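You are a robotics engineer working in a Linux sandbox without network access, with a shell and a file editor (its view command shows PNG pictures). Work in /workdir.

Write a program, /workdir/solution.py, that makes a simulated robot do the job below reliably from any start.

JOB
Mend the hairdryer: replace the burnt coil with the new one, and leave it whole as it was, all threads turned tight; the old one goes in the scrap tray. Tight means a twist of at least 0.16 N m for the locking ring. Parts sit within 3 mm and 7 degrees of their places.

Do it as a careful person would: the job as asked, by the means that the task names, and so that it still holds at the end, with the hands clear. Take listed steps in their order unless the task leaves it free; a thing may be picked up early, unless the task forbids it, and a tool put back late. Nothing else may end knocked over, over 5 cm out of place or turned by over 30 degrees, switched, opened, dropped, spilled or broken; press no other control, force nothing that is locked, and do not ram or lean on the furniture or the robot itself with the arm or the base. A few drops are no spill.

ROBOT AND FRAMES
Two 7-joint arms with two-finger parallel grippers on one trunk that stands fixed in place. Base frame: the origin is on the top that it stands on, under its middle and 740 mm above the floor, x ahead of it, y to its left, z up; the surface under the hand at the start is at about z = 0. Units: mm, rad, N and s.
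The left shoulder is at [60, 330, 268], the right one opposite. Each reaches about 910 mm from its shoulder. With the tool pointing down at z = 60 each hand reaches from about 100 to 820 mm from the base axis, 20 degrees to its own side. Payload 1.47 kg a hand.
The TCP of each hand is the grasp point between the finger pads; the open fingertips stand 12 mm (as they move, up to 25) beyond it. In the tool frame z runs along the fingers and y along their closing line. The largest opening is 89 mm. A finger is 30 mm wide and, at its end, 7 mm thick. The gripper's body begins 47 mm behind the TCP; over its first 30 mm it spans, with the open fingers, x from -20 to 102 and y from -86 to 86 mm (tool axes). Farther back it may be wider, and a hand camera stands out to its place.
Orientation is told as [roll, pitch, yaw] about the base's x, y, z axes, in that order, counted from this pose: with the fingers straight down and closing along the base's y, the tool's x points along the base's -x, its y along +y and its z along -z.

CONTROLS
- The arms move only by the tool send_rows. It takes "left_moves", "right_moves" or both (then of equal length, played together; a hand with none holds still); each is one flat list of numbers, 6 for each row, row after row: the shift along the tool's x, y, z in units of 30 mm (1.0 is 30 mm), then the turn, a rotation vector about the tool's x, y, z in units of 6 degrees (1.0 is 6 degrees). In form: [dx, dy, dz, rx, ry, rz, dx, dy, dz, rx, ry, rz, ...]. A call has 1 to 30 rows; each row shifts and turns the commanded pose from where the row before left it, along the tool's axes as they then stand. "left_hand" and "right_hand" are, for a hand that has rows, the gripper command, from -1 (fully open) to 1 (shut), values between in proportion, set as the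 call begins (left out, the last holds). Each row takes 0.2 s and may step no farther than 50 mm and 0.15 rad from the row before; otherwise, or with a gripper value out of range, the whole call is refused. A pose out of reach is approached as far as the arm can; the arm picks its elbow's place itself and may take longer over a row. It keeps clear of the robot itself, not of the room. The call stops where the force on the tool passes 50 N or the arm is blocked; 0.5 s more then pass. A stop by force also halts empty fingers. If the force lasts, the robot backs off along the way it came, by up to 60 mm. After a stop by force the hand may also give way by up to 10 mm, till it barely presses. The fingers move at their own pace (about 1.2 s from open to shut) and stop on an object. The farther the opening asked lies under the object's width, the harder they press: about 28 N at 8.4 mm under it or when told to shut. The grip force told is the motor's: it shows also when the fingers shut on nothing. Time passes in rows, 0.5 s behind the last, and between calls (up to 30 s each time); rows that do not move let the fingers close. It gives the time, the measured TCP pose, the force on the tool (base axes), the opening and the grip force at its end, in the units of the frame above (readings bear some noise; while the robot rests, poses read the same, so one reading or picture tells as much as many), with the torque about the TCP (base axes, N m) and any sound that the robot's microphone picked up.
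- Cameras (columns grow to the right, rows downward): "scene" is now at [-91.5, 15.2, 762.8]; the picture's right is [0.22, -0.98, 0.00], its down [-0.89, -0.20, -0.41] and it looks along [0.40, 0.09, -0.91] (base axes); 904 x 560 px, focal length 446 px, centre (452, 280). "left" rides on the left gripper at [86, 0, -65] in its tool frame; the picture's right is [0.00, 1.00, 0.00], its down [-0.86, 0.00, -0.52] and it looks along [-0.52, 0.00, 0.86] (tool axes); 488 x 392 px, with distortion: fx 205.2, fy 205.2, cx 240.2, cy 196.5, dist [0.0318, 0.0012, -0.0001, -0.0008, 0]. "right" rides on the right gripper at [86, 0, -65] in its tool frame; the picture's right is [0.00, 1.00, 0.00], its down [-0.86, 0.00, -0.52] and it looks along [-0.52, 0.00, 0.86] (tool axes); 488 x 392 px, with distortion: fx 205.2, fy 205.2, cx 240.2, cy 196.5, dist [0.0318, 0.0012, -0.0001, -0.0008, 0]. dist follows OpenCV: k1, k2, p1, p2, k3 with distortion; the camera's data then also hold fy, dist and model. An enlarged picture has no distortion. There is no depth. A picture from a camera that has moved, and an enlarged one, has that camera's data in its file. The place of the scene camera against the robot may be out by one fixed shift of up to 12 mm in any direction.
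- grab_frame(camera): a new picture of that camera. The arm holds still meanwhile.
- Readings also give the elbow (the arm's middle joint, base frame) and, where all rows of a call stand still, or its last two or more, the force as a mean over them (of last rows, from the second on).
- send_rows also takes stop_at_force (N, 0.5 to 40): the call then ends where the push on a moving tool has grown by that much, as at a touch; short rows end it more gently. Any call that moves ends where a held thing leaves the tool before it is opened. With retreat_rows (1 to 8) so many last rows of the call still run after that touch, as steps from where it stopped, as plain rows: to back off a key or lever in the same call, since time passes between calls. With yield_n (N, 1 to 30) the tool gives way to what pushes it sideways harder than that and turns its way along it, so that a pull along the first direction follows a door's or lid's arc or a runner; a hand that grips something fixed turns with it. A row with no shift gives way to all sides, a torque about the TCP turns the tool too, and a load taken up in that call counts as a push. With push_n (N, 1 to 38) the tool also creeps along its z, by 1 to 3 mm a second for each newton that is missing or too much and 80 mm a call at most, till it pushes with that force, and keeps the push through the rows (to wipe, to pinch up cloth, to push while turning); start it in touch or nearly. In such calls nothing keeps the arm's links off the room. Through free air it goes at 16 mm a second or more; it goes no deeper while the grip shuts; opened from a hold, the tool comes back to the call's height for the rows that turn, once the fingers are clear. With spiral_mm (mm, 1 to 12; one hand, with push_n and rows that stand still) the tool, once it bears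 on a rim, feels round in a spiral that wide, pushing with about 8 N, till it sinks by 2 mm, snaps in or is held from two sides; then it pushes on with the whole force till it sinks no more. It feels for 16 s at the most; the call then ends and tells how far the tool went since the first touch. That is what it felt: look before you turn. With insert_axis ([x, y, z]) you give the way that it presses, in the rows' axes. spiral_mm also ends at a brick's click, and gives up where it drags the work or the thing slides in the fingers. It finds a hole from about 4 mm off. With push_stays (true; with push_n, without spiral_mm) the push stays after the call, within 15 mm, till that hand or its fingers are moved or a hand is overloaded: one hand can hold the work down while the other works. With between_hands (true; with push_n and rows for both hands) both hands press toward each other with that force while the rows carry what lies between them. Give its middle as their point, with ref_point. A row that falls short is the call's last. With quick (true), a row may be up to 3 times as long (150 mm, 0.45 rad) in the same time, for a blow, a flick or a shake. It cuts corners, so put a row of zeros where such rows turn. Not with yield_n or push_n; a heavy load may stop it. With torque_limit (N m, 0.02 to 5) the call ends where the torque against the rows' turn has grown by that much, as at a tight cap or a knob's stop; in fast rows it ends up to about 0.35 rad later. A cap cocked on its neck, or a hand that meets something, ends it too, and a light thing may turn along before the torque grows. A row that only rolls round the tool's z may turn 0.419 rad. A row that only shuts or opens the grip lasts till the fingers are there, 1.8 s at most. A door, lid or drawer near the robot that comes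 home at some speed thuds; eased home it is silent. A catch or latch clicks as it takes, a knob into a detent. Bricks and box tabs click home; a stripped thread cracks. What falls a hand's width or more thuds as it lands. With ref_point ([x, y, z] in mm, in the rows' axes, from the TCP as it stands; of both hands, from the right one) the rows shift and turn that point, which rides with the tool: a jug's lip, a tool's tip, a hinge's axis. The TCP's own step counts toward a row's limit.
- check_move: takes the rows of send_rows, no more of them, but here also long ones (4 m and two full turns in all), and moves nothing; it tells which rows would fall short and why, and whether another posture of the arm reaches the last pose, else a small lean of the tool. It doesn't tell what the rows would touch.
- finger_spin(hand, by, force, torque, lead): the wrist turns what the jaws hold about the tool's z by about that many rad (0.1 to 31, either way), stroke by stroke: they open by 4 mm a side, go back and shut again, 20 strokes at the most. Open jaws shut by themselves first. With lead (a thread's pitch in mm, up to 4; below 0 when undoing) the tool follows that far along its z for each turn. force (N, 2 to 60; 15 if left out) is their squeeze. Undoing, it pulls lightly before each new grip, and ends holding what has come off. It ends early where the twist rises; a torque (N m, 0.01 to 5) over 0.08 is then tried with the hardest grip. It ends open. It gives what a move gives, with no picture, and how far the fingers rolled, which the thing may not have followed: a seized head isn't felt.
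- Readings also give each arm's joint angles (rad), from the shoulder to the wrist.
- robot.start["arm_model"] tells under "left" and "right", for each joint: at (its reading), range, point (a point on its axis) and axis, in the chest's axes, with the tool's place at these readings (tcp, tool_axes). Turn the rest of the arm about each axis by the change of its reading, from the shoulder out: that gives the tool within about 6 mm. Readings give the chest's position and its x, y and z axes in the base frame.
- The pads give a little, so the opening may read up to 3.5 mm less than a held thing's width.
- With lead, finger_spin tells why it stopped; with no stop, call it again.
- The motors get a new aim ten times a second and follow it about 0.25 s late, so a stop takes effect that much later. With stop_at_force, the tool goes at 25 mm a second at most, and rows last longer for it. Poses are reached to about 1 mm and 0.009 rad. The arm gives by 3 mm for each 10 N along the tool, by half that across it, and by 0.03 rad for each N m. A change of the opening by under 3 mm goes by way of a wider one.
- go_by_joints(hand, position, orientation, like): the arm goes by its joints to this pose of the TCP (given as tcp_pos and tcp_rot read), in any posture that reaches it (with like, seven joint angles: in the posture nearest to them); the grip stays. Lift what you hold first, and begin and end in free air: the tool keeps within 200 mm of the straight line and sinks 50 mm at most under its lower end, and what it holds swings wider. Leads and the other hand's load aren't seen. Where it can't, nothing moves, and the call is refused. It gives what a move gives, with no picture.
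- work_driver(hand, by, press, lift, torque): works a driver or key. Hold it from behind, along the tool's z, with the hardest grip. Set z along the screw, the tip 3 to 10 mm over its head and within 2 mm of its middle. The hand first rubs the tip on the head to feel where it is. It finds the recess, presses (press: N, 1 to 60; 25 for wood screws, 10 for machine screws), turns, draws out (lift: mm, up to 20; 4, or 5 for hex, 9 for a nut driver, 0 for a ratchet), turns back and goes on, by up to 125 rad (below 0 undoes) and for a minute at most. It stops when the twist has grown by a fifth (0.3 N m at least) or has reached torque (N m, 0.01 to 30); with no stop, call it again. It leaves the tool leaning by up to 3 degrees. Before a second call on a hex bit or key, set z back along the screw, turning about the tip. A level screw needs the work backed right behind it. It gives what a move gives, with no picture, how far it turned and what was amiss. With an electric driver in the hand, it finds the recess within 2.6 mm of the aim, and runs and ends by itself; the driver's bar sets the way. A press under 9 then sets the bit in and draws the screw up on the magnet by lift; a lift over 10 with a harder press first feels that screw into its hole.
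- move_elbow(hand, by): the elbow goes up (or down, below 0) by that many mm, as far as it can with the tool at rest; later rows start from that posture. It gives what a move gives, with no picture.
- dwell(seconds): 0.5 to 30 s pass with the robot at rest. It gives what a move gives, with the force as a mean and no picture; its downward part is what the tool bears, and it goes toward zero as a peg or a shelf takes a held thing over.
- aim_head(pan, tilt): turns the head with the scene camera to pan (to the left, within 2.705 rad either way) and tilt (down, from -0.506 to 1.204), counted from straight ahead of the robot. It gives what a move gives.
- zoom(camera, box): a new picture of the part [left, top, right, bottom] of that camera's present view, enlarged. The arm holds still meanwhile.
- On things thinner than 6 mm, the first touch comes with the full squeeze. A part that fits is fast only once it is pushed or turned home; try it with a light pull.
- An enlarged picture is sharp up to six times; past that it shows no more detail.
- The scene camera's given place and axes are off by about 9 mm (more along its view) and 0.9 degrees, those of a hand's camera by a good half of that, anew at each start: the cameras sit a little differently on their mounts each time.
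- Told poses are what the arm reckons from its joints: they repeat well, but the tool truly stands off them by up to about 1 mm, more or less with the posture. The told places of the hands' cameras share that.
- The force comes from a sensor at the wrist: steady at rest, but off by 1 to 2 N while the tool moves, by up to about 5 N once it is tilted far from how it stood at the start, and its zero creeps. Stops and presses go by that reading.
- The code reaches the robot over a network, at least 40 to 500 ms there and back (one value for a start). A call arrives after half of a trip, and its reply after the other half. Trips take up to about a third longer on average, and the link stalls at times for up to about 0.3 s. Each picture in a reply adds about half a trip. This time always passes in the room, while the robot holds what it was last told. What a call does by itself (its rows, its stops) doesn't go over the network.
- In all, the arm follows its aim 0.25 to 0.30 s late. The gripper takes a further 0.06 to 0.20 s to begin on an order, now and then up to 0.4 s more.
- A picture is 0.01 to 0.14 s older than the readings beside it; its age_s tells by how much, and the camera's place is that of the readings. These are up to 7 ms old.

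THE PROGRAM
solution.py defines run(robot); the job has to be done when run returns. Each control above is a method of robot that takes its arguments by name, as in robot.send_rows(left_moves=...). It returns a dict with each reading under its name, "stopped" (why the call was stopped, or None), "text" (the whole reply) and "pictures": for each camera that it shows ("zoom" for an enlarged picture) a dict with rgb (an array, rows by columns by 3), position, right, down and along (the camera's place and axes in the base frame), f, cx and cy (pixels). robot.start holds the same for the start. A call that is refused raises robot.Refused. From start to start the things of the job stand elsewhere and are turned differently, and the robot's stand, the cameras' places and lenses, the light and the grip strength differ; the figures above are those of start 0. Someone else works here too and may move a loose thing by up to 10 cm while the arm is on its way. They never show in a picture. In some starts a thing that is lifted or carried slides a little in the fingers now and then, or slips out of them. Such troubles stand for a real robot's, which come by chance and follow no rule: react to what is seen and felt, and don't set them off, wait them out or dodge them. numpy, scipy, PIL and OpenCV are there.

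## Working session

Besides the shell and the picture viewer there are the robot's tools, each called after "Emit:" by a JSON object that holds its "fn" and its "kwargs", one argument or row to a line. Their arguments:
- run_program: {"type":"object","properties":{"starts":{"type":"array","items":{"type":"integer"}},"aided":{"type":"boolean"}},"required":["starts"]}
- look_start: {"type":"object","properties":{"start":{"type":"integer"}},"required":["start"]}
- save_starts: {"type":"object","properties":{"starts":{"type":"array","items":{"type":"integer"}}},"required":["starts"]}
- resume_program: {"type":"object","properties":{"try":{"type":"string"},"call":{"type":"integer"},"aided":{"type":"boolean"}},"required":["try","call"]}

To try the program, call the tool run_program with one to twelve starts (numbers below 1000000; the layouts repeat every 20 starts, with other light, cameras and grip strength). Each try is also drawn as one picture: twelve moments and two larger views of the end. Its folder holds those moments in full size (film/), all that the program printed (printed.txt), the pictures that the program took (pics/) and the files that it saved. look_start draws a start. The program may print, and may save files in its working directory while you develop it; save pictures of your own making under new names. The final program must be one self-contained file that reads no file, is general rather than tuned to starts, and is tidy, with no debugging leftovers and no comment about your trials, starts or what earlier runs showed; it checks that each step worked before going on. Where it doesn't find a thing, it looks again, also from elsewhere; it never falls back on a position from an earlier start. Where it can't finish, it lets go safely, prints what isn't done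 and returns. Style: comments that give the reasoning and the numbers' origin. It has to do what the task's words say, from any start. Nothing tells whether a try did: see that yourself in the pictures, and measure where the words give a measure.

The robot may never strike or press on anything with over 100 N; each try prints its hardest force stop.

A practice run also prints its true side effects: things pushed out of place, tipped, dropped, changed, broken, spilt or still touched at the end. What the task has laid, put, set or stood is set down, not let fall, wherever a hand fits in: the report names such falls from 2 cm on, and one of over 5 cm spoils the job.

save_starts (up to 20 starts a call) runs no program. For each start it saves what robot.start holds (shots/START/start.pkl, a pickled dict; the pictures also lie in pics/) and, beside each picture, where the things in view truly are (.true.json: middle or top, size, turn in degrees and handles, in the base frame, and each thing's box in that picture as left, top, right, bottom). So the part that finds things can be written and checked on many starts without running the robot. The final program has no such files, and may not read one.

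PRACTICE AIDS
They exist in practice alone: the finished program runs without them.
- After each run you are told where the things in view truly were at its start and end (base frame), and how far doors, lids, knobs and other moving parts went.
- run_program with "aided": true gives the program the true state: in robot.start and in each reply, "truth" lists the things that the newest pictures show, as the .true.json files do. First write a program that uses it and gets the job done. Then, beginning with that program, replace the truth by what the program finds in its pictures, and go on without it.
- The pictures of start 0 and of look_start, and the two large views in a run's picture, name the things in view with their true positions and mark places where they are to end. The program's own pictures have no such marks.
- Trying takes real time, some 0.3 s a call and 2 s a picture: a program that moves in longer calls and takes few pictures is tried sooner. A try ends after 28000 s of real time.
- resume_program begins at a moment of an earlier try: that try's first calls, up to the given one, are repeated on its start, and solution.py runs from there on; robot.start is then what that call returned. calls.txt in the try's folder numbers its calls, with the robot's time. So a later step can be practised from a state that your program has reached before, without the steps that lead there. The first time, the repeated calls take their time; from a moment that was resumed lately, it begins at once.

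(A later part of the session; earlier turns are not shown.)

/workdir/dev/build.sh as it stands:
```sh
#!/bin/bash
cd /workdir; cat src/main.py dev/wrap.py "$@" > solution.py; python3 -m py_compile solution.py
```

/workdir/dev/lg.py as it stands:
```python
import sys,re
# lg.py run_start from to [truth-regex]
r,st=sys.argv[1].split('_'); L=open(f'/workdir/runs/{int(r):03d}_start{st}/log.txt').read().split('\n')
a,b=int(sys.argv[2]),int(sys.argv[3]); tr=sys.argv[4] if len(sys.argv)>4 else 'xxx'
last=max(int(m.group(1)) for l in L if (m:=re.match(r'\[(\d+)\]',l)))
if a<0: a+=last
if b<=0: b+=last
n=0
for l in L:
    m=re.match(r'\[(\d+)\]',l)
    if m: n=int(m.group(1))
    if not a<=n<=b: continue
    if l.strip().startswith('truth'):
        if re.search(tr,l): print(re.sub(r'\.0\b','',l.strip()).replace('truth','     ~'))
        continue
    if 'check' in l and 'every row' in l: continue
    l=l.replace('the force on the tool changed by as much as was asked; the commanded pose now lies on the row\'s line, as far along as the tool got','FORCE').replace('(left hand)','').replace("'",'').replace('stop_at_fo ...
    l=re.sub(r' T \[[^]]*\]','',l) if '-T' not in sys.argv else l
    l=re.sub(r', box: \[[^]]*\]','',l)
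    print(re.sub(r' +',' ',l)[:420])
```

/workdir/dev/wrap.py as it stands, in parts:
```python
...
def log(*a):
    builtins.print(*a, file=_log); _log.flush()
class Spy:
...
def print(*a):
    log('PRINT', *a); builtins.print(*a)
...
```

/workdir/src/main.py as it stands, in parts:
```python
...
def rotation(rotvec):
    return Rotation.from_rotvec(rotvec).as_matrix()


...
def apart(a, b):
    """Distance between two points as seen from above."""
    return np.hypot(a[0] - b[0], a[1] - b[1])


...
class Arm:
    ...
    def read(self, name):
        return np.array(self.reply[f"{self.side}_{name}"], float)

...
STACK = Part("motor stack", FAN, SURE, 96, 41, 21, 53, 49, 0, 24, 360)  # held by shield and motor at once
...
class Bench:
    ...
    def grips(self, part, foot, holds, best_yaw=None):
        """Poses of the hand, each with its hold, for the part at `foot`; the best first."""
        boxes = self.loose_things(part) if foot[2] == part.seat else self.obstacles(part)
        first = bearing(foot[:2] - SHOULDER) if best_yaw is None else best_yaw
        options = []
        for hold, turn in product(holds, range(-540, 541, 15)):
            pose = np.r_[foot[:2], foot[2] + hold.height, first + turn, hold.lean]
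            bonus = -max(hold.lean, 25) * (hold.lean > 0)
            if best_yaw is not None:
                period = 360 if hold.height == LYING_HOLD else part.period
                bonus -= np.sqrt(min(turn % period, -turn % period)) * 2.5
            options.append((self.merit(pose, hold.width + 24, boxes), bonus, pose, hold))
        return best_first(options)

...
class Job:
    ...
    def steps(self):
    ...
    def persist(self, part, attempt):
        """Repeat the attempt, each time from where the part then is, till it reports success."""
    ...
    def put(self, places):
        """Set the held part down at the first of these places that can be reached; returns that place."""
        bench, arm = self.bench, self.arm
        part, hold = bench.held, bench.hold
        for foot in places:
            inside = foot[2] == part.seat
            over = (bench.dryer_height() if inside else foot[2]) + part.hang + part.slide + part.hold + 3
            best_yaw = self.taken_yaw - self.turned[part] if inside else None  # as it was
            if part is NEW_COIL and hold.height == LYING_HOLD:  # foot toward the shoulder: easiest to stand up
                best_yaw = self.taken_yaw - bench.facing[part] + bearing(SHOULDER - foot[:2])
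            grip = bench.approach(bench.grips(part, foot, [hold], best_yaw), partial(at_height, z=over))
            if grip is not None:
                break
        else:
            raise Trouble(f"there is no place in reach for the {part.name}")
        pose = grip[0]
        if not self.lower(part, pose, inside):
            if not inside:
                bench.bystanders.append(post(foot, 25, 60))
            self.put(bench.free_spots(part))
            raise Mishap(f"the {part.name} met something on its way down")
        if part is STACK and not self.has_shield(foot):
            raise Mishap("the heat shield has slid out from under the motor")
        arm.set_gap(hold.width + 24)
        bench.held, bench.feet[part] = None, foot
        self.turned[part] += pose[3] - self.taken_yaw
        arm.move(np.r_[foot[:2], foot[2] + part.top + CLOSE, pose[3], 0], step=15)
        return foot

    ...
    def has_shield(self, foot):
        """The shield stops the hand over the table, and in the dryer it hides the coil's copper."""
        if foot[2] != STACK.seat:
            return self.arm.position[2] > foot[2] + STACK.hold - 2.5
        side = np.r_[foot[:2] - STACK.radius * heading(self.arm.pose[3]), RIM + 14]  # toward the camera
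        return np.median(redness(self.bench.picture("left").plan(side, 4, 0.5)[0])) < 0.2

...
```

```bash
cd /workdir && sed -i 's/return np.median(redness(self.bench.picture("left").plan(side, 4, 0.5)\[0\])) < 0.2/return np.percentile(redness(self.bench.picture("left").plan(side, 4, 0.5)[0]), 75) < 0.2/' src/main.py && cat > dev/t7.py <<'E'


# ---- test: let the stack fall or grip it too high on purpose, and see the program recover
class Dropper:
    """Opens the jaws for a moment once the hand, holding the part, passes a given height."""
    def __init__(s, r):
        s._r = r; s.start = r.start; s.Refused = r.Refused; s.job = None; s.when = None
    def __getattr__(s, name): return getattr(s._r, name)
    def send_rows(s, **kw):
        if s.when and s.job.bench.held and 'left_hand' not in kw and 'push_n' not in kw:
            m = kw['left_moves']; pos, axes = s.job.arm.aim
            for k in range(0, len(m), 6):
                pos = pos + axes @ m[k:k + 3] * 30; axes = axes @ rotation(np.radians(np.array(m[k + 3:k + 6]) * 6))
                if s.when(pos, m[k + 2]):
                    s.when = None
                    r = s._r.send_rows(**{**kw, 'left_moves': m[:k + 6]})
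                    if r['stopped']: return r
                    log('TEST drop at', pos.round())
                    arm = s.job.arm
                    s._r.send_rows(left_moves=[0.] * 6, left_hand=1 - 2 * (arm.gap + 3) / 89)
                    r = s._r.send_rows(left_moves=[0.] * 6, left_hand=1 - 2 * arm.gap_asked / 89)
                    return s._r.send_rows(**{**kw, 'left_moves': m[k + 6:]}) if m[k + 6:] else r
        return s._r.send_rows(**kw)
_red = redness
def redness(rgb):
    v = _red(rgb); log('TEST redness', np.percentile(v, [25, 50, 75]).round(2)); return v
def _state(robot, job):
    T = {t['name']: t for t in robot._r._r.grab_frame(camera='left').get('truth', [])}
    return {k: (T[k]['centre'], T[k]['tilt']) for k in ('heat shield', 'fan motor', 'fan wheel') if k in T}
def _test(robot):
    job = robot.job = Job(robot); bench, arm = job.bench, job.arm
    for name, step in job.steps()[:6]: step()
    rng = np.random.default_rng(int(robot.start['pictures']['scene']['rgb'].sum()) % 9973)
    take = job.take; high = [0]
    def take_high(part, grip, hold):
        h, high[0] = high[0], 0
        take(part, grip + [0, 0, h, 0, 0], hold)
    job.take = take_high
    for k in range(10):
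        attempt = job.fit if k % 2 == 0 else job.set_aside
        mode = rng.choice(['up', 'down', 'high'], p=[0.45, 0.3, 0.25])
        src = bench.feet[STACK].copy(); h = 0
        if mode == 'high': h = high[0] = rng.choice([20, 23, 25, 26, 27])
        elif mode == 'up':
            h = rng.uniform(8, 72 if src[2] else 40)
            robot.when = lambda p, dz: apart(p, src) < 4 and p[2] > src[2] + 53 + h
        else:
            h = rng.uniform(8, 72 if not src[2] else 25); z = 49 - src[2] + 53 + h
            robot.when = lambda p, dz: 0 < dz < 0.11 and apart(p, src) > 50 and p[2] < z
        log('TEST', k, attempt.__name__, mode, round(h))
        t = arm.reply['clock']
        try: job.persist(STACK, attempt)
        finally: log('TEST   ->', round(arm.reply['clock'] - t), 's', bench.feet[STACK].round(), _state(robot, job))
        robot.when = None
def run(robot):
    try: _test(Dropper(Spy(robot)))
    except Exception:
        log(traceback.format_exc()); builtins.print(traceback.format_exc()[-150:])
E
dev/build.sh dev/t7.py
```

```text
(no output)
```

Emit:
{"fn": "run_program", "kwargs": {
  "starts": [3,6,7,8],
  "aided": true
}}

```text
start 3: the program ran to its end; ended at 709 s after 516 calls; force stops 0; side effects: none; picture: runs/037_start3/film.png
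truly, at the start (base frame, mm): coil middle [278.0, 34.0, 27.0], turned 180.0 degrees; rear shell middle [385.0, 209.0, 114.0], turned -135.0 degrees; locking ring middle [385.0, 209.0, 74.0], turned -135.0 degrees; scrap top [166.0, -110.0, 4.0], turned -135.0 degrees; jam pot middle [421.0, 513.0, 18.0], turned -149.0 degrees; leaflet middle [588.0, -21.0, 133.0], turned -148.0 degrees; scrap tray middle [166.0, -110.0, 15.0], turned -135.0 degrees
truly, at the end (base frame, mm): coil middle [386.0, 208.0, 72.0], turned -75.0 degrees; heat shield middle [515.0, 166.0, 21.0], turned -116.0 degrees; fan motor middle [605.0, 136.0, 23.0], turned -140.0 degrees; fan wheel middle [606.0, 136.0, 38.0], turned -128.0 degrees; rear shell middle [437.0, 317.0, 39.0], turned -102.0 degrees; locking ring middle [437.0, 317.0, 9.0], turned -11.0 degrees; burnt coil middle [167.0, -111.0, 31.0], turned 169.0 degrees; scrap top [166.0, -110.0, 4.0], turned -135.0 degrees; leaflet middle [588.0, -22.0, 133.0], turned -148.0 degrees; scrap tray middle [166.0, -110.0, 15.0], turned -135.0 degrees
Once more: the motor stack slipped from the fingers.
Once more: the motor stack slipped from the fingers.
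Once more: the motor stack slipped from the fingers.
Once more: the heat shield has slid out from under the motor.
Once more: the motor stack slipped from the fingers.
y", line 689, in find
    raise Trouble(f"the {part.name} is not to be seen anywhere")
<run_path>.Trouble: the motor stack is not to be seen anywhere

start 6: the program ran to its end; ended at 439 s after 306 calls; force stops 0; side effects: none; picture: runs/037_start6/film.png
truly, at the start (base frame, mm): coil middle [187.0, 110.0, 27.0], turned 132.0 degrees; rear shell middle [421.0, 244.0, 114.0], turned -135.0 degrees; locking ring middle [421.0, 244.0, 74.0], turned -135.0 degrees; scrap top [202.0, -74.0, 4.0], turned -135.0 degrees; leaflet middle [552.0, -12.0, 133.0], turned -137.0 degrees; jam pot middle [456.0, 548.0, 18.0], turned -149.0 degrees; scrap tray middle [202.0, -74.0, 15.0], turned -135.0 degrees
truly, at the end (base frame, mm): coil middle [421.0, 244.0, 72.0], turned 169.0 degrees; heat shield middle [389.0, 327.0, 28.0], turned -89.0 degrees; fan motor middle [389.0, 326.0, 74.0], turned -89.0 degrees; fan wheel middle [419.0, 244.0, 107.0], turned -136.0 degrees; rear shell middle [493.0, 341.0, 39.0], turned -121.0 degrees; locking ring middle [493.0, 341.0, 9.0], turned -28.0 degrees; burnt coil middle [203.0, -74.0, 31.0], turned 167.0 degrees; scrap top [202.0, -74.0, 4.0], turned -135.0 degrees; leaflet middle [552.0, -12.0, 133.0], turned -137.0 degrees; scrap tray middle [202.0, -74.0, 15.0], turned -135.0 degrees
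Once more: the new coil is no longer where it was.
Once more: the motor stack slipped from the fingers.
y", line 689, in find
    raise Trouble(f"the {part.name} is not to be seen anywhere")
<run_path>.Trouble: the motor stack is not to be seen anywhere

start 7: the program ran to its end; ended at 1025 s after 573 calls; force stops 0; side effects: none; picture: runs/037_start7/film.png
truly, at the start (base frame, mm): coil middle [263.0, 186.0, 27.0], turned -51.0 degrees; rear shell middle [385.0, 209.0, 114.0], turned -135.0 degrees; locking ring middle [385.0, 209.0, 74.0], turned -135.0 degrees; scrap top [166.0, -110.0, 4.0], turned -135.0 degrees; leaflet middle [476.0, -91.0, 133.0], turned -132.0 degrees; jam pot middle [421.0, 513.0, 18.0], turned -149.0 degrees
truly, at the end (base frame, mm): coil middle [387.0, 209.0, 72.0], turned -10.0 degrees; heat shield middle [349.0, 295.0, 28.0], turned -112.0 degrees; fan motor middle [349.0, 295.0, 74.0], turned -154.0 degrees; fan wheel middle [386.0, 210.0, 107.0], turned 159.0 degrees; rear shell middle [455.0, 307.0, 39.0], turned -117.0 degrees; locking ring middle [455.0, 307.0, 9.0], turned -118.0 degrees; burnt coil middle [168.0, -112.0, 31.0], turned 168.0 degrees; scrap top [166.0, -110.0, 4.0], turned -135.0 degrees; leaflet middle [476.0, -91.0, 133.0], turned -132.0 degrees; scrap tray middle [166.0, -110.0, 15.0], turned -135.0 degrees
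Once more: the heat shield has slid out from under the motor.
Once more: the motor stack slipped from the fingers.
Once more: the motor stack slipped from the fingers.
Once more: the motor stack slipped from the fingers.
Once more: the motor stack slipped from the fingers.
y", line 689, in find
    raise Trouble(f"the {part.name} is not to be seen anywhere")
<run_path>.Trouble: the motor stack is not to be seen anywhere

start 8: the program ran to its end; ended at 1211 s after 695 calls; force stops 0; side effects: none; picture: runs/037_start8/film.png
truly, at the start (base frame, mm): coil middle [200.0, 126.0, 27.0], turned -122.0 degrees; rear shell middle [421.0, 244.0, 114.0], turned -135.0 degrees; locking ring middle [421.0, 244.0, 74.0], turned -135.0 degrees; scrap top [202.0, -74.0, 4.0], turned -135.0 degrees; leaflet middle [510.0, -51.0, 133.0], turned -144.0 degrees; jam pot middle [456.0, 548.0, 18.0], turned -149.0 degrees; scrap tray middle [202.0, -74.0, 15.0], turned -135.0 degrees
truly, at the end (base frame, mm): coil middle [422.0, 244.0, 72.0], turned -72.0 degrees; heat shield middle [503.0, 223.0, 28.0], turned -126.0 degrees; fan motor middle [503.0, 223.0, 74.0], turned -80.0 degrees; fan wheel middle [424.0, 246.0, 107.0], turned -143.0 degrees; rear shell middle [471.0, 353.0, 39.0], turned -119.0 degrees; locking ring middle [472.0, 353.0, 9.0], turned -33.0 degrees; burnt coil middle [201.0, -75.0, 31.0], turned 167.0 degrees; scrap top [202.0, -74.0, 4.0], turned -135.0 degrees; leaflet middle [510.0, -51.0, 133.0], turned -144.0 degrees; scrap tray middle [202.0, -74.0, 15.0], turned -135.0 degrees
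Once more: the motor stack slipped from the fingers.
Once more: the motor stack slipped from the fingers.
Once more: the motor stack slipped from the fingers.
Once more: the motor stack met something on its way down.
Once more: the motor stack slipped from the fingers.
Once more: the motor stack slipped from the fingers.
y", line 689, in find
    raise Trouble(f"the {part.name} is not to be seen anywhere")
<run_path>.Trouble: the motor stack is not to be seen anywhere
```

```bash
cd /workdir; for d in runs/037_*; do echo $d; grep -E "^TEST|^PRINT|Trouble|Error" $d/log.txt | sed 's/\.0\b//g' | cut -c1-200; done
```

```text
runs/037_start3
TEST 0 fit down 58
TEST drop at [385. 209. 158.]
PRINT Once more: the motor stack slipped from the fingers.
TEST redness [-0.04 -0.03 -0.03]
TEST   -> 100 s [384. 209.  49.] {'heat shield': ([385, 209, 77], 0), 'fan motor': ([385, 209, 123], 0), 'fan wheel': ([384, 209, 138], 0)}
TEST 1 set_aside up 36
TEST drop at [384. 209. 141.]
PRINT Once more: the motor stack slipped from the fingers.
TEST   -> 81 s [501. 177.   0.] {'heat shield': ([501, 177, 28], 0), 'fan motor': ([502, 177, 74], 0), 'fan wheel': ([501, 177, 89], 0)}
TEST 2 fit down 72
TEST drop at [385. 209. 173.]
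PRINT Once more: the motor stack slipped from the fingers.
TEST redness [-0.05 -0.05 -0.04]
TEST   -> 70 s [385. 208.  49.] {'heat shield': ([386, 208, 77], 0), 'fan motor': ([386, 208, 123], 0), 'fan wheel': ([385, 208, 138], 0)}
TEST 3 set_aside high 27
PRINT Once more: the heat shield has slid out from under the motor.
TEST   -> 92 s [501. 177.   0.] {'heat shield': ([503, 177, 28], 0), 'fan motor': ([502, 177, 74], 0), 'fan wheel': ([502, 178, 89], 0)}
TEST 4 fit up 27
TEST drop at [501. 177.  95.]
PRINT Once more: the motor stack slipped from the fingers.
TEST   -> 70 s [385. 209.  49.] {'heat shield': ([515, 166, 21], 90), 'fan motor': ([605, 136, 23], 0), 'fan wheel': ([606, 136, 38], 0)}
    raise Trouble(f"the {part.name} is not to be seen anywhere")
<run_path>.Trouble: the motor stack is not to be seen anywhere
runs/037_start6
PRINT Once more: the new coil is no longer where it was.
TEST 0 fit up 32
TEST drop at [372. 353.  95.]
PRINT Once more: the motor stack slipped from the fingers.
TEST   -> 122 s [420. 243.  49.] {'heat shield': ([389, 327, 28], 0), 'fan motor': ([389, 326, 74], 0), 'fan wheel': ([419, 244, 107], 0)}
    raise Trouble(f"the {part.name} is not to be seen anywhere")
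<run_path>.Trouble: the motor stack is not to be seen anywhere
runs/037_start7
TEST 0 fit high 25
TEST redness [0.34 0.45 0.59]
PRINT Once more: the heat shield has slid out from under the motor.
TEST redness [0.01 0.01 0.02]
TEST   -> 118 s [386. 209.  49.] {'heat shield': ([386, 208, 77], 0), 'fan motor': ([386, 208, 123], 0), 'fan wheel': ([386, 208, 138], 0)}
TEST 1 set_aside down 13
TEST drop at [335. 318.  63.]
TEST   -> 44 s [332. 314.   0.] {'heat shield': ([333, 313, 28], 0), 'fan motor': ([332, 313, 74], 0), 'fan wheel': ([332, 313, 89], 0)}
TEST 2 fit down 42
TEST drop at [386. 209. 143.]
PRINT Once more: the motor stack slipped from the fingers.
TEST redness [0.03 0.03 0.04]
TEST   -> 119 s [387. 209.  49.] {'heat shield': ([386, 208, 77], 0), 'fan motor': ([386, 208, 123], 0), 'fan wheel': ([386, 209, 138], 0)}
TEST 3 set_aside up 64
TEST drop at [386. 209. 169.]
PRINT Once more: the motor stack slipped from the fingers.
TEST   -> 86 s [336. 317.   0.] {'heat shield': ([337, 318, 28], 0), 'fan motor': ([337, 318, 74], 0), 'fan wheel': ([337, 317, 89], 0)}
TEST 4 fit up 12
TEST drop at [337. 318.  69.]
TEST redness [0.01 0.01 0.01]
TEST   -> 43 s [385. 208.  49.] {'heat shield': ([386, 208, 77], 0), 'fan motor': ([386, 209, 123], 0), 'fan wheel': ([386, 208, 138], 0)}
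TEST 5 set_aside up 47
TEST drop at [385. 208. 151.]
PRINT Once more: the motor stack slipped from the fingers.
TEST   -> 106 s [335. 317.   0.] {'heat shield': ([334, 317, 28], 0), 'fan motor': ([335, 317, 74], 0), 'fan wheel': ([335, 317, 89], 0)}
TEST 6 fit up 29
TEST drop at [335. 317.  95.]
PRINT Once more: the motor stack slipped from the fingers.
TEST   -> 164 s [386. 209.  49.] {'heat shield': ([349, 295, 28], 0), 'fan motor': ([349, 295, 74], 0), 'fan wheel': ([386, 210, 107], 0)}
    raise Trouble(f"the {part.name} is not to be seen anywhere")
<run_path>.Trouble: the motor stack is not to be seen anywhere
runs/037_start8
TEST 0 fit up 9
TEST drop at [536. 214.  65.]
TEST redness [-0.02 -0.01 -0.  ]
TEST   -> 35 s [421. 244.  49.] {'heat shield': ([422, 244, 77], 0), 'fan motor': ([422, 244, 123], 0), 'fan wheel': ([422, 244, 138], 0)}
TEST 1 set_aside up 69
TEST drop at [421. 244. 172.]
PRINT Once more: the motor stack slipped from the fingers.
TEST   -> 126 s [537. 214.   0.] {'heat shield': ([537, 214, 28], 0), 'fan motor': ([537, 214, 74], 0), 'fan wheel': ([537, 213, 89], 0)}
TEST 2 fit down 49
TEST drop at [420. 244. 149.]
PRINT Once more: the motor stack slipped from the fingers.
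TEST redness [-0.02 -0.01 -0.01]
TEST   -> 103 s [421. 245.  49.] {'heat shield': ([422, 244, 77], 0), 'fan motor': ([422, 244, 123], 0), 'fan wheel': ([421, 244, 138], 0)}
TEST 3 set_aside up 40
TEST drop at [421. 245. 144.]
PRINT Once more: the motor stack slipped from the fingers.
TEST   -> 189 s [536. 214.   0.] {'heat shield': ([537, 214, 28], 0), 'fan motor': ([536, 214, 74], 0), 'fan wheel': ([537, 213, 89], 0)}
TEST 4 fit high 26
PRINT Once more: the motor stack met something on its way down.
TEST redness [-0.    0.    0.01]
TEST   -> 134 s [420. 244.  49.] {'heat shield': ([420, 244, 77], 0), 'fan motor': ([421, 244, 123], 0), 'fan wheel': ([421, 244, 138], 0)}
TEST 5 set_aside up 69
TEST drop at [420. 244. 172.]
PRINT Once more: the motor stack slipped from the fingers.
TEST   -> 76 s [536. 213.   0.] {'heat shield': ([537, 213, 28], 0), 'fan motor': ([537, 213, 74], 0), 'fan wheel': ([537, 213, 89], 0)}
TEST 6 fit high 23
TEST redness [0.   0.01 0.01]
TEST   -> 28 s [420. 244.  49.] {'heat shield': ([421, 244, 77], 0), 'fan motor': ([421, 244, 123], 0), 'fan wheel': ([421, 244, 138], 0)}
TEST 7 set_aside down 25
TEST drop at [536. 213.  77.]
TEST   -> 37 s [535. 214.   0.] {'heat shield': ([536, 213, 28], 0), 'fan motor': ([536, 214, 74], 0), 'fan wheel': ([536, 214, 89], 0)}
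TEST 8 fit up 28
TEST drop at [535. 214.  95.]
PRINT Once more: the motor stack slipped from the fingers.
TEST   -> 141 s [420. 244.  49.] {'heat shield': ([503, 223, 28], 0), 'fan motor': ([503, 223, 74], 0), 'fan wheel': ([424, 246, 107], 0)}
    raise Trouble(f"the {part.name} is not to be seen anywhere")
<run_path>.Trouble: the motor stack is not to be seen anywhere
```

```bash
cd /workdir && python3 - <<'E'
s=open('src/main.py').read()
def rep(a,b,n=1):
    global s
    assert s.count(a)==n,(s.count(a),a)
    s=s.replace(a,b)
rep('''                bonus -= np.sqrt(min(turn % period, -turn % period)) * 2.5
''','''                bonus -= np.sqrt(min(turn % period, -turn % period)) * 2.5 + abs(turn) / 20
''')
rep('''            best_yaw = self.taken_yaw - self.turned[part] if inside else None  # as it was
''','''            best_yaw = self.taken_yaw - inside * self.turned[part]  # as it was, and no needless turning
''')
open('src/main.py','w').write(s)
E
dev/build.sh; cp src/main.py dev/main_v38.py
```

```text
(no output)
```

Emit:
{"fn": "run_program", "kwargs": {
  "starts": [37,40,47,48,49,50,51,52,53,54,55,56]
}}

```text
start 37: the program ran to its end; ended at 523 s after 333 calls; force stops 0; side effects: none; picture: runs/038_start37/film.png
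truly, at the start (base frame, mm): coil middle [26.0, 135.0, 27.0], turned 143.0 degrees; rear shell middle [279.0, 173.0, 114.0], turned -135.0 degrees; locking ring middle [279.0, 173.0, 74.0], turned -135.0 degrees; scrap top [60.0, -145.0, 4.0], turned -135.0 degrees; leaflet middle [538.0, 17.0, 133.0], turned -136.0 degrees; jam pot middle [315.0, 477.0, 18.0], turned -149.0 degrees
truly, at the end (base frame, mm): heat shield middle [280.0, 174.0, 77.0], turned -135.0 degrees; fan motor middle [279.0, 174.0, 123.0], turned -145.0 degrees; fan wheel middle [279.0, 174.0, 138.0], turned -144.0 degrees; rear shell middle [280.0, 173.0, 114.0], turned -135.0 degrees; locking ring middle [279.0, 173.0, 74.0], turned -136.0 degrees; burnt coil middle [61.0, -147.0, 31.0], turned -136.0 degrees; scrap top [60.0, -145.0, 4.0], turned -135.0 degrees; jam pot middle [315.0, 477.0, 18.0], turned -149.0 degrees
Once more: the burnt coil slipped from the fingers.
The locking ring took a twist of 0.59 N m.
The hairdryer is mended, and the burnt coil is in the scrap tray.

start 40: the program ran to its end; ended at 592 s after 369 calls; force stops 0; side effects: none; picture: runs/038_start40/film.png
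truly, at the start (base frame, mm): coil middle [162.0, 265.0, 27.0], turned -152.0 degrees; rear shell middle [315.0, 279.0, 114.0], turned -135.0 degrees; locking ring middle [315.0, 279.0, 74.0], turned -135.0 degrees; scrap top [150.0, 32.0, 4.0], turned 53.0 degrees; leaflet middle [438.0, -40.0, 133.0], turned -127.0 degrees; jam pot middle [350.0, 583.0, 18.0], turned -149.0 degrees; scrap tray middle [150.0, 32.0, 15.0], turned 53.0 degrees
truly, at the end (base frame, mm): heat shield middle [316.0, 279.0, 77.0], turned -136.0 degrees; fan motor middle [316.0, 279.0, 123.0], turned -136.0 degrees; fan wheel middle [316.0, 279.0, 138.0], turned -136.0 degrees; rear shell middle [315.0, 279.0, 114.0], turned -135.0 degrees; locking ring middle [315.0, 279.0, 74.0], turned -44.0 degrees; burnt coil middle [151.0, 32.0, 31.0], turned -135.0 degrees; scrap top [150.0, 32.0, 4.0], turned 53.0 degrees; jam pot middle [350.0, 583.0, 18.0], turned -149.0 degrees
Once more: the new coil is no longer where it was.
Once more: the new coil caught on its way up.
The locking ring took a twist of 0.51 N m.
The hairdryer is mended, and the burnt coil is in the scrap tray.

start 47: the program ran to its end; ended at 496 s after 296 calls; force stops 0; side effects: none; picture: runs/038_start47/film.png
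truly, at the start (base frame, mm): coil middle [263.0, 186.0, 27.0], turned -51.0 degrees; rear shell middle [385.0, 209.0, 114.0], turned -135.0 degrees; locking ring middle [385.0, 209.0, 74.0], turned -135.0 degrees; scrap top [166.0, -110.0, 4.0], turned -135.0 degrees; leaflet middle [476.0, -91.0, 133.0], turned -132.0 degrees; jam pot middle [421.0, 513.0, 18.0], turned -149.0 degrees
truly, at the end (base frame, mm): heat shield middle [387.0, 208.0, 77.0], turned -136.0 degrees; fan motor middle [386.0, 208.0, 123.0], turned -136.0 degrees; fan wheel middle [386.0, 209.0, 138.0], turned -136.0 degrees; rear shell middle [386.0, 208.0, 114.0], turned -134.0 degrees; locking ring middle [385.0, 209.0, 74.0], turned -132.0 degrees; burnt coil middle [168.0, -111.0, 31.0], turned -135.0 degrees; scrap top [166.0, -110.0, 4.0], turned -135.0 degrees; jam pot middle [421.0, 513.0, 18.0], turned -149.0 degrees
The locking ring took a twist of 0.64 N m.
The hairdryer is mended, and the burnt coil is in the scrap tray.

start 48: the program ran to its end; ended at 531 s after 305 calls; force stops 0; side effects: none; picture: runs/038_start48/film.png
truly, at the start (base frame, mm): coil middle [200.0, 126.0, 27.0], turned -122.0 degrees; rear shell middle [421.0, 244.0, 114.0], turned -135.0 degrees; locking ring middle [421.0, 244.0, 74.0], turned -135.0 degrees; scrap top [202.0, -74.0, 4.0], turned -135.0 degrees; leaflet middle [510.0, -51.0, 133.0], turned -144.0 degrees; jam pot middle [456.0, 548.0, 18.0], turned -149.0 degrees; scrap tray middle [202.0, -74.0, 15.0], turned -135.0 degrees
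truly, at the end (base frame, mm): heat shield middle [422.0, 244.0, 77.0], turned -141.0 degrees; fan motor middle [422.0, 244.0, 123.0], turned -137.0 degrees; fan wheel middle [421.0, 244.0, 138.0], turned -137.0 degrees; rear shell middle [421.0, 244.0, 114.0], turned -135.0 degrees; locking ring middle [421.0, 244.0, 74.0], turned -48.0 degrees; burnt coil middle [203.0, -75.0, 31.0], turned -136.0 degrees; scrap top [202.0, -74.0, 4.0], turned -135.0 degrees; jam pot middle [456.0, 548.0, 18.0], turned -149.0 degrees
The locking ring took a twist of 0.48 N m.
The hairdryer is mended, and the burnt coil is in the scrap tray.

start 49: the program ran to its end; ended at 519 s after 298 calls; force stops 0; side effects: none; picture: runs/038_start49/film.png
truly, at the start (base frame, mm): coil middle [375.0, -10.0, 27.0], turned 11.0 degrees; rear shell middle [350.0, 173.0, 114.0], turned -135.0 degrees; locking ring middle [350.0, 173.0, 74.0], turned -135.0 degrees; scrap top [131.0, -145.0, 4.0], turned -135.0 degrees; leaflet middle [510.0, -178.0, 133.0], turned -135.0 degrees; jam pot middle [385.0, 477.0, 18.0], turned -149.0 degrees; scrap tray middle [131.0, -145.0, 15.0], turned -135.0 degrees
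truly, at the end (base frame, mm): heat shield middle [351.0, 173.0, 77.0], turned -134.0 degrees; fan motor middle [351.0, 173.0, 123.0], turned -135.0 degrees; fan wheel middle [351.0, 173.0, 138.0], turned -135.0 degrees; rear shell middle [350.0, 173.0, 114.0], turned -134.0 degrees; locking ring middle [350.0, 173.0, 74.0], turned -127.0 degrees; burnt coil middle [130.0, -145.0, 31.0], turned -135.0 degrees; scrap top [131.0, -145.0, 4.0], turned -135.0 degrees; jam pot middle [385.0, 477.0, 18.0], turned -149.0 degrees
The locking ring took a twist of 0.48 N m.
The hairdryer is mended, and the burnt coil is in the scrap tray.

start 50: the program ran to its end; ended at 594 s after 389 calls; force stops 0; side effects: none; picture: runs/038_start50/film.png
truly, at the start (base frame, mm): coil middle [183.0, 216.0, 27.0], turned 111.0 degrees; rear shell middle [279.0, 173.0, 114.0], turned -135.0 degrees; locking ring middle [279.0, 173.0, 74.0], turned -135.0 degrees; scrap top [60.0, -145.0, 4.0], turned -135.0 degrees; leaflet middle [507.0, 84.0, 133.0], turned -124.0 degrees; jam pot middle [315.0, 477.0, 18.0], turned -148.0 degrees
truly, at the end (base frame, mm): heat shield middle [280.0, 173.0, 77.0], turned -136.0 degrees; fan motor middle [280.0, 173.0, 123.0], turned -136.0 degrees; fan wheel middle [280.0, 173.0, 138.0], turned -136.0 degrees; rear shell middle [279.0, 173.0, 114.0], turned -135.0 degrees; locking ring middle [279.0, 173.0, 74.0], turned -121.0 degrees; burnt coil middle [61.0, -144.0, 31.0], turned -135.0 degrees; scrap top [60.0, -145.0, 4.0], turned -135.0 degrees; jam pot middle [315.0, 477.0, 18.0], turned -148.0 degrees; leaflet middle [507.0, 84.0, 133.0], turned -124.0 degrees
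The locking ring took a twist of 0.45 N m.
The hairdryer is mended, and the burnt coil is in the scrap tray.

start 51: the program ran to its end; ended at 463 s after 298 calls; force stops 0; side effects: none; picture: runs/038_start51/film.png
truly, at the start (base frame, mm): coil middle [356.0, 107.0, 27.0], turned -141.0 degrees; rear shell middle [350.0, 244.0, 114.0], turned -135.0 degrees; locking ring middle [350.0, 244.0, 74.0], turned -135.0 degrees; scrap top [218.0, 7.0, 4.0], turned 152.0 degrees; leaflet middle [599.0, 62.0, 133.0], turned -130.0 degrees; scrap tray middle [218.0, 7.0, 15.0], turned 152.0 degrees; jam pot middle [385.0, 548.0, 18.0], turned -149.0 degrees
truly, at the end (base frame, mm): heat shield middle [350.0, 244.0, 77.0], turned -135.0 degrees; fan motor middle [350.0, 244.0, 123.0], turned -135.0 degrees; fan wheel middle [350.0, 244.0, 138.0], turned -135.0 degrees; rear shell middle [350.0, 244.0, 114.0], turned -131.0 degrees; locking ring middle [350.0, 244.0, 74.0], turned -131.0 degrees; burnt coil middle [218.0, 5.0, 31.0], turned 165.0 degrees; scrap top [218.0, 7.0, 4.0], turned 152.0 degrees; jam pot middle [385.0, 548.0, 18.0], turned -149.0 degrees
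The locking ring took a twist of 0.44 N m.
The hairdryer is mended, and the burnt coil is in the scrap tray.

start 52: the program ran to its end; ended at 595 s after 319 calls; force stops 0; side effects: none; picture: runs/038_start52/film.png
truly, at the start (base frame, mm): coil middle [85.0, 58.0, 27.0], turned 129.0 degrees; rear shell middle [315.0, 209.0, 114.0], turned -135.0 degrees; locking ring middle [315.0, 209.0, 74.0], turned -135.0 degrees; scrap top [95.0, -110.0, 4.0], turned -135.0 degrees; leaflet middle [523.0, -37.0, 133.0], turned -148.0 degrees; jam pot middle [350.0, 513.0, 18.0], turned -148.0 degrees; scrap tray middle [95.0, -110.0, 15.0], turned -135.0 degrees
truly, at the end (base frame, mm): heat shield middle [316.0, 209.0, 77.0], turned -135.0 degrees; fan motor middle [316.0, 209.0, 123.0], turned -135.0 degrees; fan wheel middle [316.0, 209.0, 138.0], turned -135.0 degrees; rear shell middle [315.0, 209.0, 114.0], turned -134.0 degrees; locking ring middle [315.0, 209.0, 74.0], turned -38.0 degrees; burnt coil middle [96.0, -111.0, 31.0], turned -135.0 degrees; scrap top [95.0, -110.0, 4.0], turned -135.0 degrees; jam pot middle [350.0, 513.0, 18.0], turned -148.0 degrees
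The locking ring took a twist of 0.63 N m.
The hairdryer is mended, and the burnt coil is in the scrap tray.

start 53: the program ran to its end; ended at 598 s after 363 calls; force stops 0; side effects: none; picture: runs/038_start53/film.png
truly, at the start (base frame, mm): coil middle [152.0, 260.0, 27.0], turned -101.0 degrees; rear shell middle [279.0, 173.0, 114.0], turned -135.0 degrees; locking ring middle [279.0, 173.0, 74.0], turned -135.0 degrees; scrap top [60.0, -145.0, 4.0], turned -135.0 degrees; leaflet middle [541.0, 58.0, 133.0], turned -131.0 degrees; jam pot middle [315.0, 477.0, 18.0], turned -149.0 degrees
truly, at the end (base frame, mm): heat shield middle [280.0, 173.0, 77.0], turned -135.0 degrees; fan motor middle [280.0, 173.0, 123.0], turned -135.0 degrees; fan wheel middle [280.0, 173.0, 138.0], turned -135.0 degrees; rear shell middle [279.0, 174.0, 114.0], turned -135.0 degrees; locking ring middle [279.0, 173.0, 74.0], turned -110.0 degrees; burnt coil middle [60.0, -145.0, 31.0], turned -135.0 degrees; scrap top [60.0, -145.0, 4.0], turned -135.0 degrees; jam pot middle [315.0, 477.0, 18.0], turned -149.0 degrees
Once more: the new coil is no longer where it was.
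The locking ring took a twist of 0.44 N m.
The hairdryer is mended, and the burnt coil is in the scrap tray.

start 54: the program ran to its end; ended at 654 s after 415 calls; force stops 0; side effects: none; picture: runs/038_start54/film.png
truly, at the start (base frame, mm): coil middle [97.0, 65.0, 27.0], turned -52.0 degrees; rear shell middle [279.0, 173.0, 114.0], turned -135.0 degrees; locking ring middle [279.0, 173.0, 74.0], turned -135.0 degrees; scrap top [60.0, -145.0, 4.0], turned -135.0 degrees; leaflet middle [466.0, 21.0, 133.0], turned -141.0 degrees; jam pot middle [315.0, 477.0, 18.0], turned -148.0 degrees
truly, at the end (base frame, mm): heat shield middle [280.0, 173.0, 77.0], turned -135.0 degrees; fan motor middle [280.0, 173.0, 123.0], turned -135.0 degrees; fan wheel middle [280.0, 173.0, 138.0], turned -135.0 degrees; rear shell middle [280.0, 173.0, 114.0], turned -135.0 degrees; locking ring middle [279.0, 173.0, 74.0], turned -94.0 degrees; burnt coil middle [64.0, -144.0, 31.0], turned -136.0 degrees; scrap top [60.0, -145.0, 4.0], turned -135.0 degrees; jam pot middle [315.0, 477.0, 18.0], turned -148.0 degrees
The locking ring took a twist of 0.44 N m.
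The hairdryer is mended, and the burnt coil is in the scrap tray.

start 55: the program ran to its end; ended at 531 s after 308 calls; force stops 0; side effects: none; picture: runs/038_start55/film.png
truly, at the start (base frame, mm): coil middle [212.0, 197.0, 27.0], turned 174.0 degrees; rear shell middle [279.0, 102.0, 114.0], turned -135.0 degrees; locking ring middle [279.0, 102.0, 74.0], turned -135.0 degrees; scrap top [101.0, -111.0, 4.0], turned 135.0 degrees; leaflet middle [512.0, -43.0, 133.0], turned -118.0 degrees; jam pot middle [315.0, 407.0, 18.0], turned -149.0 degrees
truly, at the end (base frame, mm): heat shield middle [279.0, 102.0, 77.0], turned -135.0 degrees; fan motor middle [279.0, 102.0, 123.0], turned -135.0 degrees; fan wheel middle [279.0, 102.0, 138.0], turned -135.0 degrees; rear shell middle [279.0, 103.0, 114.0], turned -135.0 degrees; locking ring middle [279.0, 102.0, 74.0], turned -85.0 degrees; burnt coil middle [104.0, -112.0, 31.0], turned 165.0 degrees; scrap top [101.0, -111.0, 4.0], turned 135.0 degrees; jam pot middle [315.0, 407.0, 18.0], turned -149.0 degrees
The locking ring took a twist of 0.60 N m.
The hairdryer is mended, and the burnt coil is in the scrap tray.

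start 56: the program ran to its end; ended at 571 s after 302 calls; force stops 0; side effects: none; picture: runs/038_start56/film.png
truly, at the start (base frame, mm): coil middle [230.0, 141.0, 27.0], turned -175.0 degrees; rear shell middle [421.0, 244.0, 114.0], turned -135.0 degrees; locking ring middle [421.0, 244.0, 74.0], turned -135.0 degrees; scrap top [202.0, -74.0, 4.0], turned -135.0 degrees; leaflet middle [528.0, -5.0, 133.0], turned -136.0 degrees; jam pot middle [456.0, 548.0, 18.0], turned -149.0 degrees; scrap tray middle [202.0, -74.0, 15.0], turned -135.0 degrees
truly, at the end (base frame, mm): heat shield middle [421.0, 244.0, 77.0], turned -135.0 degrees; fan motor middle [421.0, 244.0, 123.0], turned -135.0 degrees; fan wheel middle [421.0, 244.0, 138.0], turned -135.0 degrees; rear shell middle [421.0, 244.0, 114.0], turned -134.0 degrees; locking ring middle [421.0, 244.0, 74.0], turned -50.0 degrees; burnt coil middle [203.0, -77.0, 31.0], turned -135.0 degrees; scrap top [202.0, -74.0, 4.0], turned -135.0 degrees; jam pot middle [456.0, 548.0, 18.0], turned -149.0 degrees
The locking ring took a twist of 0.51 N m.
The hairdryer is mended, and the burnt coil is in the scrap tray.
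```

```bash
cd /workdir; python3 dev/st.py 038 | cut -c1-260
```

```text
038_start37 minscore 0.55 res [0.7, 0.3, 0.2, 0.2] touch [65, 54, 61, 102, 134, 108, 163, 140] spir 1 F 7 [] chk 66 oor 0 creep 7 ['Once more: the burnt coil slipped from the fingers.']
038_start40 minscore 0.16 res [0.3, 0.8, 0.3, 0.3] touch [65, 53, 61, 57, 102, 102, 163, 140] spir 0 F 12 [] chk 74 oor 1 creep 2 ['Once more: the new coil is no longer where it was.', 'Once more: the new coil caught on its way up.']
038_start47 minscore 0.59 res [0.5, 1.2, 0.0, 0.0] touch [65, 52, 61, 102, 102, 162, 140] spir 0 F 6 [] chk 45 oor 0 creep 2 []
038_start48 minscore 0.58 res [0.8, 0.9, 0.3, 0.3] touch [64, 54, 61, 102, 102, 162, 142] spir 0 F 12 [] chk 45 oor 0 creep 9 []
038_start49 minscore 0.61 res [0.4, 0.6, 0.4, 0.4] touch [65, 53, 61, 103, 127, 101, 163, 140] spir 1 F 7 [] chk 45 oor 0 creep 2 []
038_start50 minscore 0.62 res [0.8, 0.1, 0.2, 0.2] touch [65, 52, 61, 58, 102, 102, 163, 139] spir 0 F 5 [] chk 72 oor 0 creep 6 []
038_start51 minscore 0.56 res [0.3, 0.6, 0.2, 0.2] touch [65, 53, 61, 102, 102, 163, 163] spir 0 F 6 [] chk 45 oor 0 creep 8 []
038_start52 minscore 0.56 res [0.5, 0.3, 0.2, 0.2] touch [65, 53, 61, 57, 102, 102, 162, 140] spir 0 F 8 [] chk 50 oor 0 creep 1 []
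038_start53 minscore 0.18 res [0.7, 1.2, 0.2, 0.2] touch [64, 53, 61, 58, 102, 102, 163, 140] spir 0 F 7 [] chk 87 oor 0 creep 2 ['Once more: the new coil is no longer where it was.']
038_start54 minscore 0.61 res [0.8, 0.2, 0.1, 0.1] touch [64, 53, 61, 102, 102, 163, 140] spir 0 F 5 [] chk 151 oor 0 creep 2 []
038_start55 minscore 0.62 res [1.2, 0.5, 0.4, 0.4] touch [65, 52, 61, 102, 102, 163, 140] spir 0 F 7 [] chk 46 oor 0 creep 1 []
038_start56 minscore 0.62 res [1.1, 0.4, 0.2, 0.2] touch [65, 53, 61, 102, 102, 163, 141] spir 0 F 6 [] chk 45 oor 0 creep 2 []
```

```bash
cd /workdir; python3 dev/lg.py 038_51 0 400 | grep -E "lower|feel" | cut -c1-200; echo; python3 dev/lg.py 038_49 0 400 | grep -E "lower|feel" | cut -c1-220; echo;  python3 dev/lg.py 038_37 0 400 | grep -E "lower|feel|PRINT" | cut -c1-220
```

```text
[105] set_aside/put/lower n=16 {saf: 4} t=181.6 [401. 352.4 64.7] [ -0.1 -0.1 163.3] F [0.0, 0.4, 0.2] gap 50.0 22.4 STOP stopped in row 16 : FORCE 
[130] set_aside/put/lower n=11 {saf: 4} t=209.7 [466.5 212.3 53.1] [ 0. 0.2 163.3] F [0.0, -0.4, 0.2] gap 40.9 23.1 STOP stopped in row 11 : FORCE 
[152] scrap/put/lower n=10 {saf: 4} t=238.2 [218.1 5.7 60.7] [ -0.1 -0.1 103.5] F [-0.2, 0.2, 0.3] gap 32.5 21.1 STOP stopped in row 10 : FORCE 
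[177] fit/put/lower n=20 {saf: 4} t=262.5 [350. 243.6 102.1] [ 0. 0.1 146.9] F [0.0, 0.0, 0.3] gap 31.8 20.0 STOP stopped in row 20 : FORCE 
[197] fit/put/lower n=27 {saf: 4} t=288.7 [349.9 243.8 101.9] [ 0.1 -0.1 163.9] F [0.0, 0.0, 0.4] gap 40.9 22.5 STOP stopped in row 27 : FORCE 
[217] fit/put/lower n=30 {saf: 4} t=314.4 [350.2 243.8 163.1] [ 0.2 0.1 -176.2] F [0.2, 0.5, -0.4] gap 48.3 19.7 
[218] fit/put/lower n=9 {saf: 4} t=315.4 [350.4 243.8 162.7] [ 0.2 0. -176.2] F [-0.1, 0.3, 0.2] gap 48.3 19.9 STOP stopped in row 2 : FORCE 

[105] set_aside/put/lower n=16 {saf: 4} t=196.7 [420.3 271.4 64.9] [ -0.1 0. 151.5] F [0.0, 0.3, 0.6] gap 48.9 24.3 STOP stopped in row 16 : FORCE 
[130] set_aside/put/lower n=11 {saf: 4} t=226.9 [458.6 122. 53. ] [ 0.2 0. 151.3] F [-0.3, 0.3, 0.6] gap 40.0 26.4 STOP stopped in row 11 : FORCE 
[152] scrap/put/lower n=10 {saf: 4} t=260.4 [ 130.2 -145.5 60.7] [ 0.1 -0.1 151.8] F [-0.2, 0.5, 0.9] gap 32.3 24.6 STOP stopped in row 10 : FORCE 
[177] fit/put/lower n=20 {saf: 4} t=289.9 [350.9 172.9 103.1] [ 0. -0.1 164.9] F [-0.7, -0.1, 0.8] gap 32.1 24.3 STOP stopped in row 20 : FORCE 
[197] fit/put/lower n=27 {saf: 4} t=315.8 [351.1 173.6 127.2] [ 0.2 0. 152.3] F [-0.4, 0.0, 0.2] gap 40.0 26.3 STOP stopped in row 19 : FORCE 
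[198] put/lower/feel_for_hole n=2 {push_n: 6, spiral_mm: 4} t=321.4 [350.1 173.7 101.3] [ 0.2 -0.4 152.2] F [-0.6, 0.2, 0.7] gap 40.0 25.5 STOP stopped in row 2 : it sank and bears again, or is held from two sides; the c
[199] fit/put/lower n=2 {saf: 4} t=322.6 [350.4 173.6 101.3] [ 0.2 -0.4 152.3] F [-0.7, 0.3, 0.3] gap 40.0 26.3 STOP stopped in row 2 : FORCE 
[219] fit/put/lower n=30 {saf: 4} t=350.3 [350.4 173.1 163. ] [ 0.3 0. -174.4] F [-0.3, 0.4, -0.1] gap 49.1 25.2 
[220] fit/put/lower n=9 {saf: 4} t=352.9 [349.8 172.7 139.5] [ -0.2 -0.1 -174.3] F [-1.3, 0.3, 0.8] gap 49.1 25.4 STOP stopped in row 9 : FORCE 

[107] set_aside/put/lower n=16 {saf: 4} t=190.4 [330.1 282. 65.2] [ 0.1 0.1 144.5] F [-0.1, -0.1, 0.7] gap 49.3 25.9 STOP stopped in row 16 : FORCE 
[132] set_aside/put/lower n=11 {saf: 4} t=219.4 [394.8 142. 53.5] [ 0. 0. 144.4] F [0.4, 0.1, 0.7] gap 40.3 25.7 STOP stopped in row 11 : FORCE 
PRINT Once more: the burnt coil slipped from the fingers.
[176] scrap/put/lower n=10 {saf: 4} t=269.2 [ 60.3 -146.7 60.6] [ 0. 0.2 112.7] F [0.1, 0.3, 1.0] gap 32.5 24.6 STOP stopped in row 10 : FORCE 
[209] fit/put/lower n=20 {saf: 4} t=304.2 [279.6 172.9 102.3] [ 0. -0.1 40.1] F [-0.1, 0.5, 0.7] gap 31.9 24.2 STOP stopped in row 20 : FORCE 
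[229] fit/put/lower n=27 {saf: 4} t=332.0 [279.6 173.5 133.6] [ 0.2 0.1 -179.2] F [0.0, 0.3, 0.8] gap 39.7 25.5 STOP stopped in row 17 : FORCE 
[230] put/lower/feel_for_hole n=2 {push_n: 6, spiral_mm: 4} t=337.6 [278.1 174.1 107.8] [ 0.4 -0.4 -179.6] F [0.1, -0.2, 1.2] gap 39.7 25.4 STOP stopped in row 2 : it sank and bears again, or is held from two sides; the 
[231] fit/put/lower n=4 {saf: 4} t=338.7 [278.1 174.1 107.8] [ 0.3 -0.4 -179.6] F [0.2, 0.2, 1.2] gap 39.7 25.3 STOP stopped in row 2 : FORCE 
[251] fit/put/lower n=30 {saf: 4} t=366.0 [278.7 173.6 163. ] [ 0.1 -0.2 -175. ] F [0.1, 0.1, 0.0] gap 49.3 25.0 
[252] fit/put/lower n=9 {saf: 4} t=368.5 [279.2 173.5 140. ] [ 0. 0.2 -175.6] F [-0.2, 0.0, 1.1] gap 49.3 25.8 STOP stopped in row 9 : FORCE 
PRINT The locking ring took a twist of 0.59 N m.
PRINT The hairdryer is mended, and the burnt coil is in the scrap tray.
```

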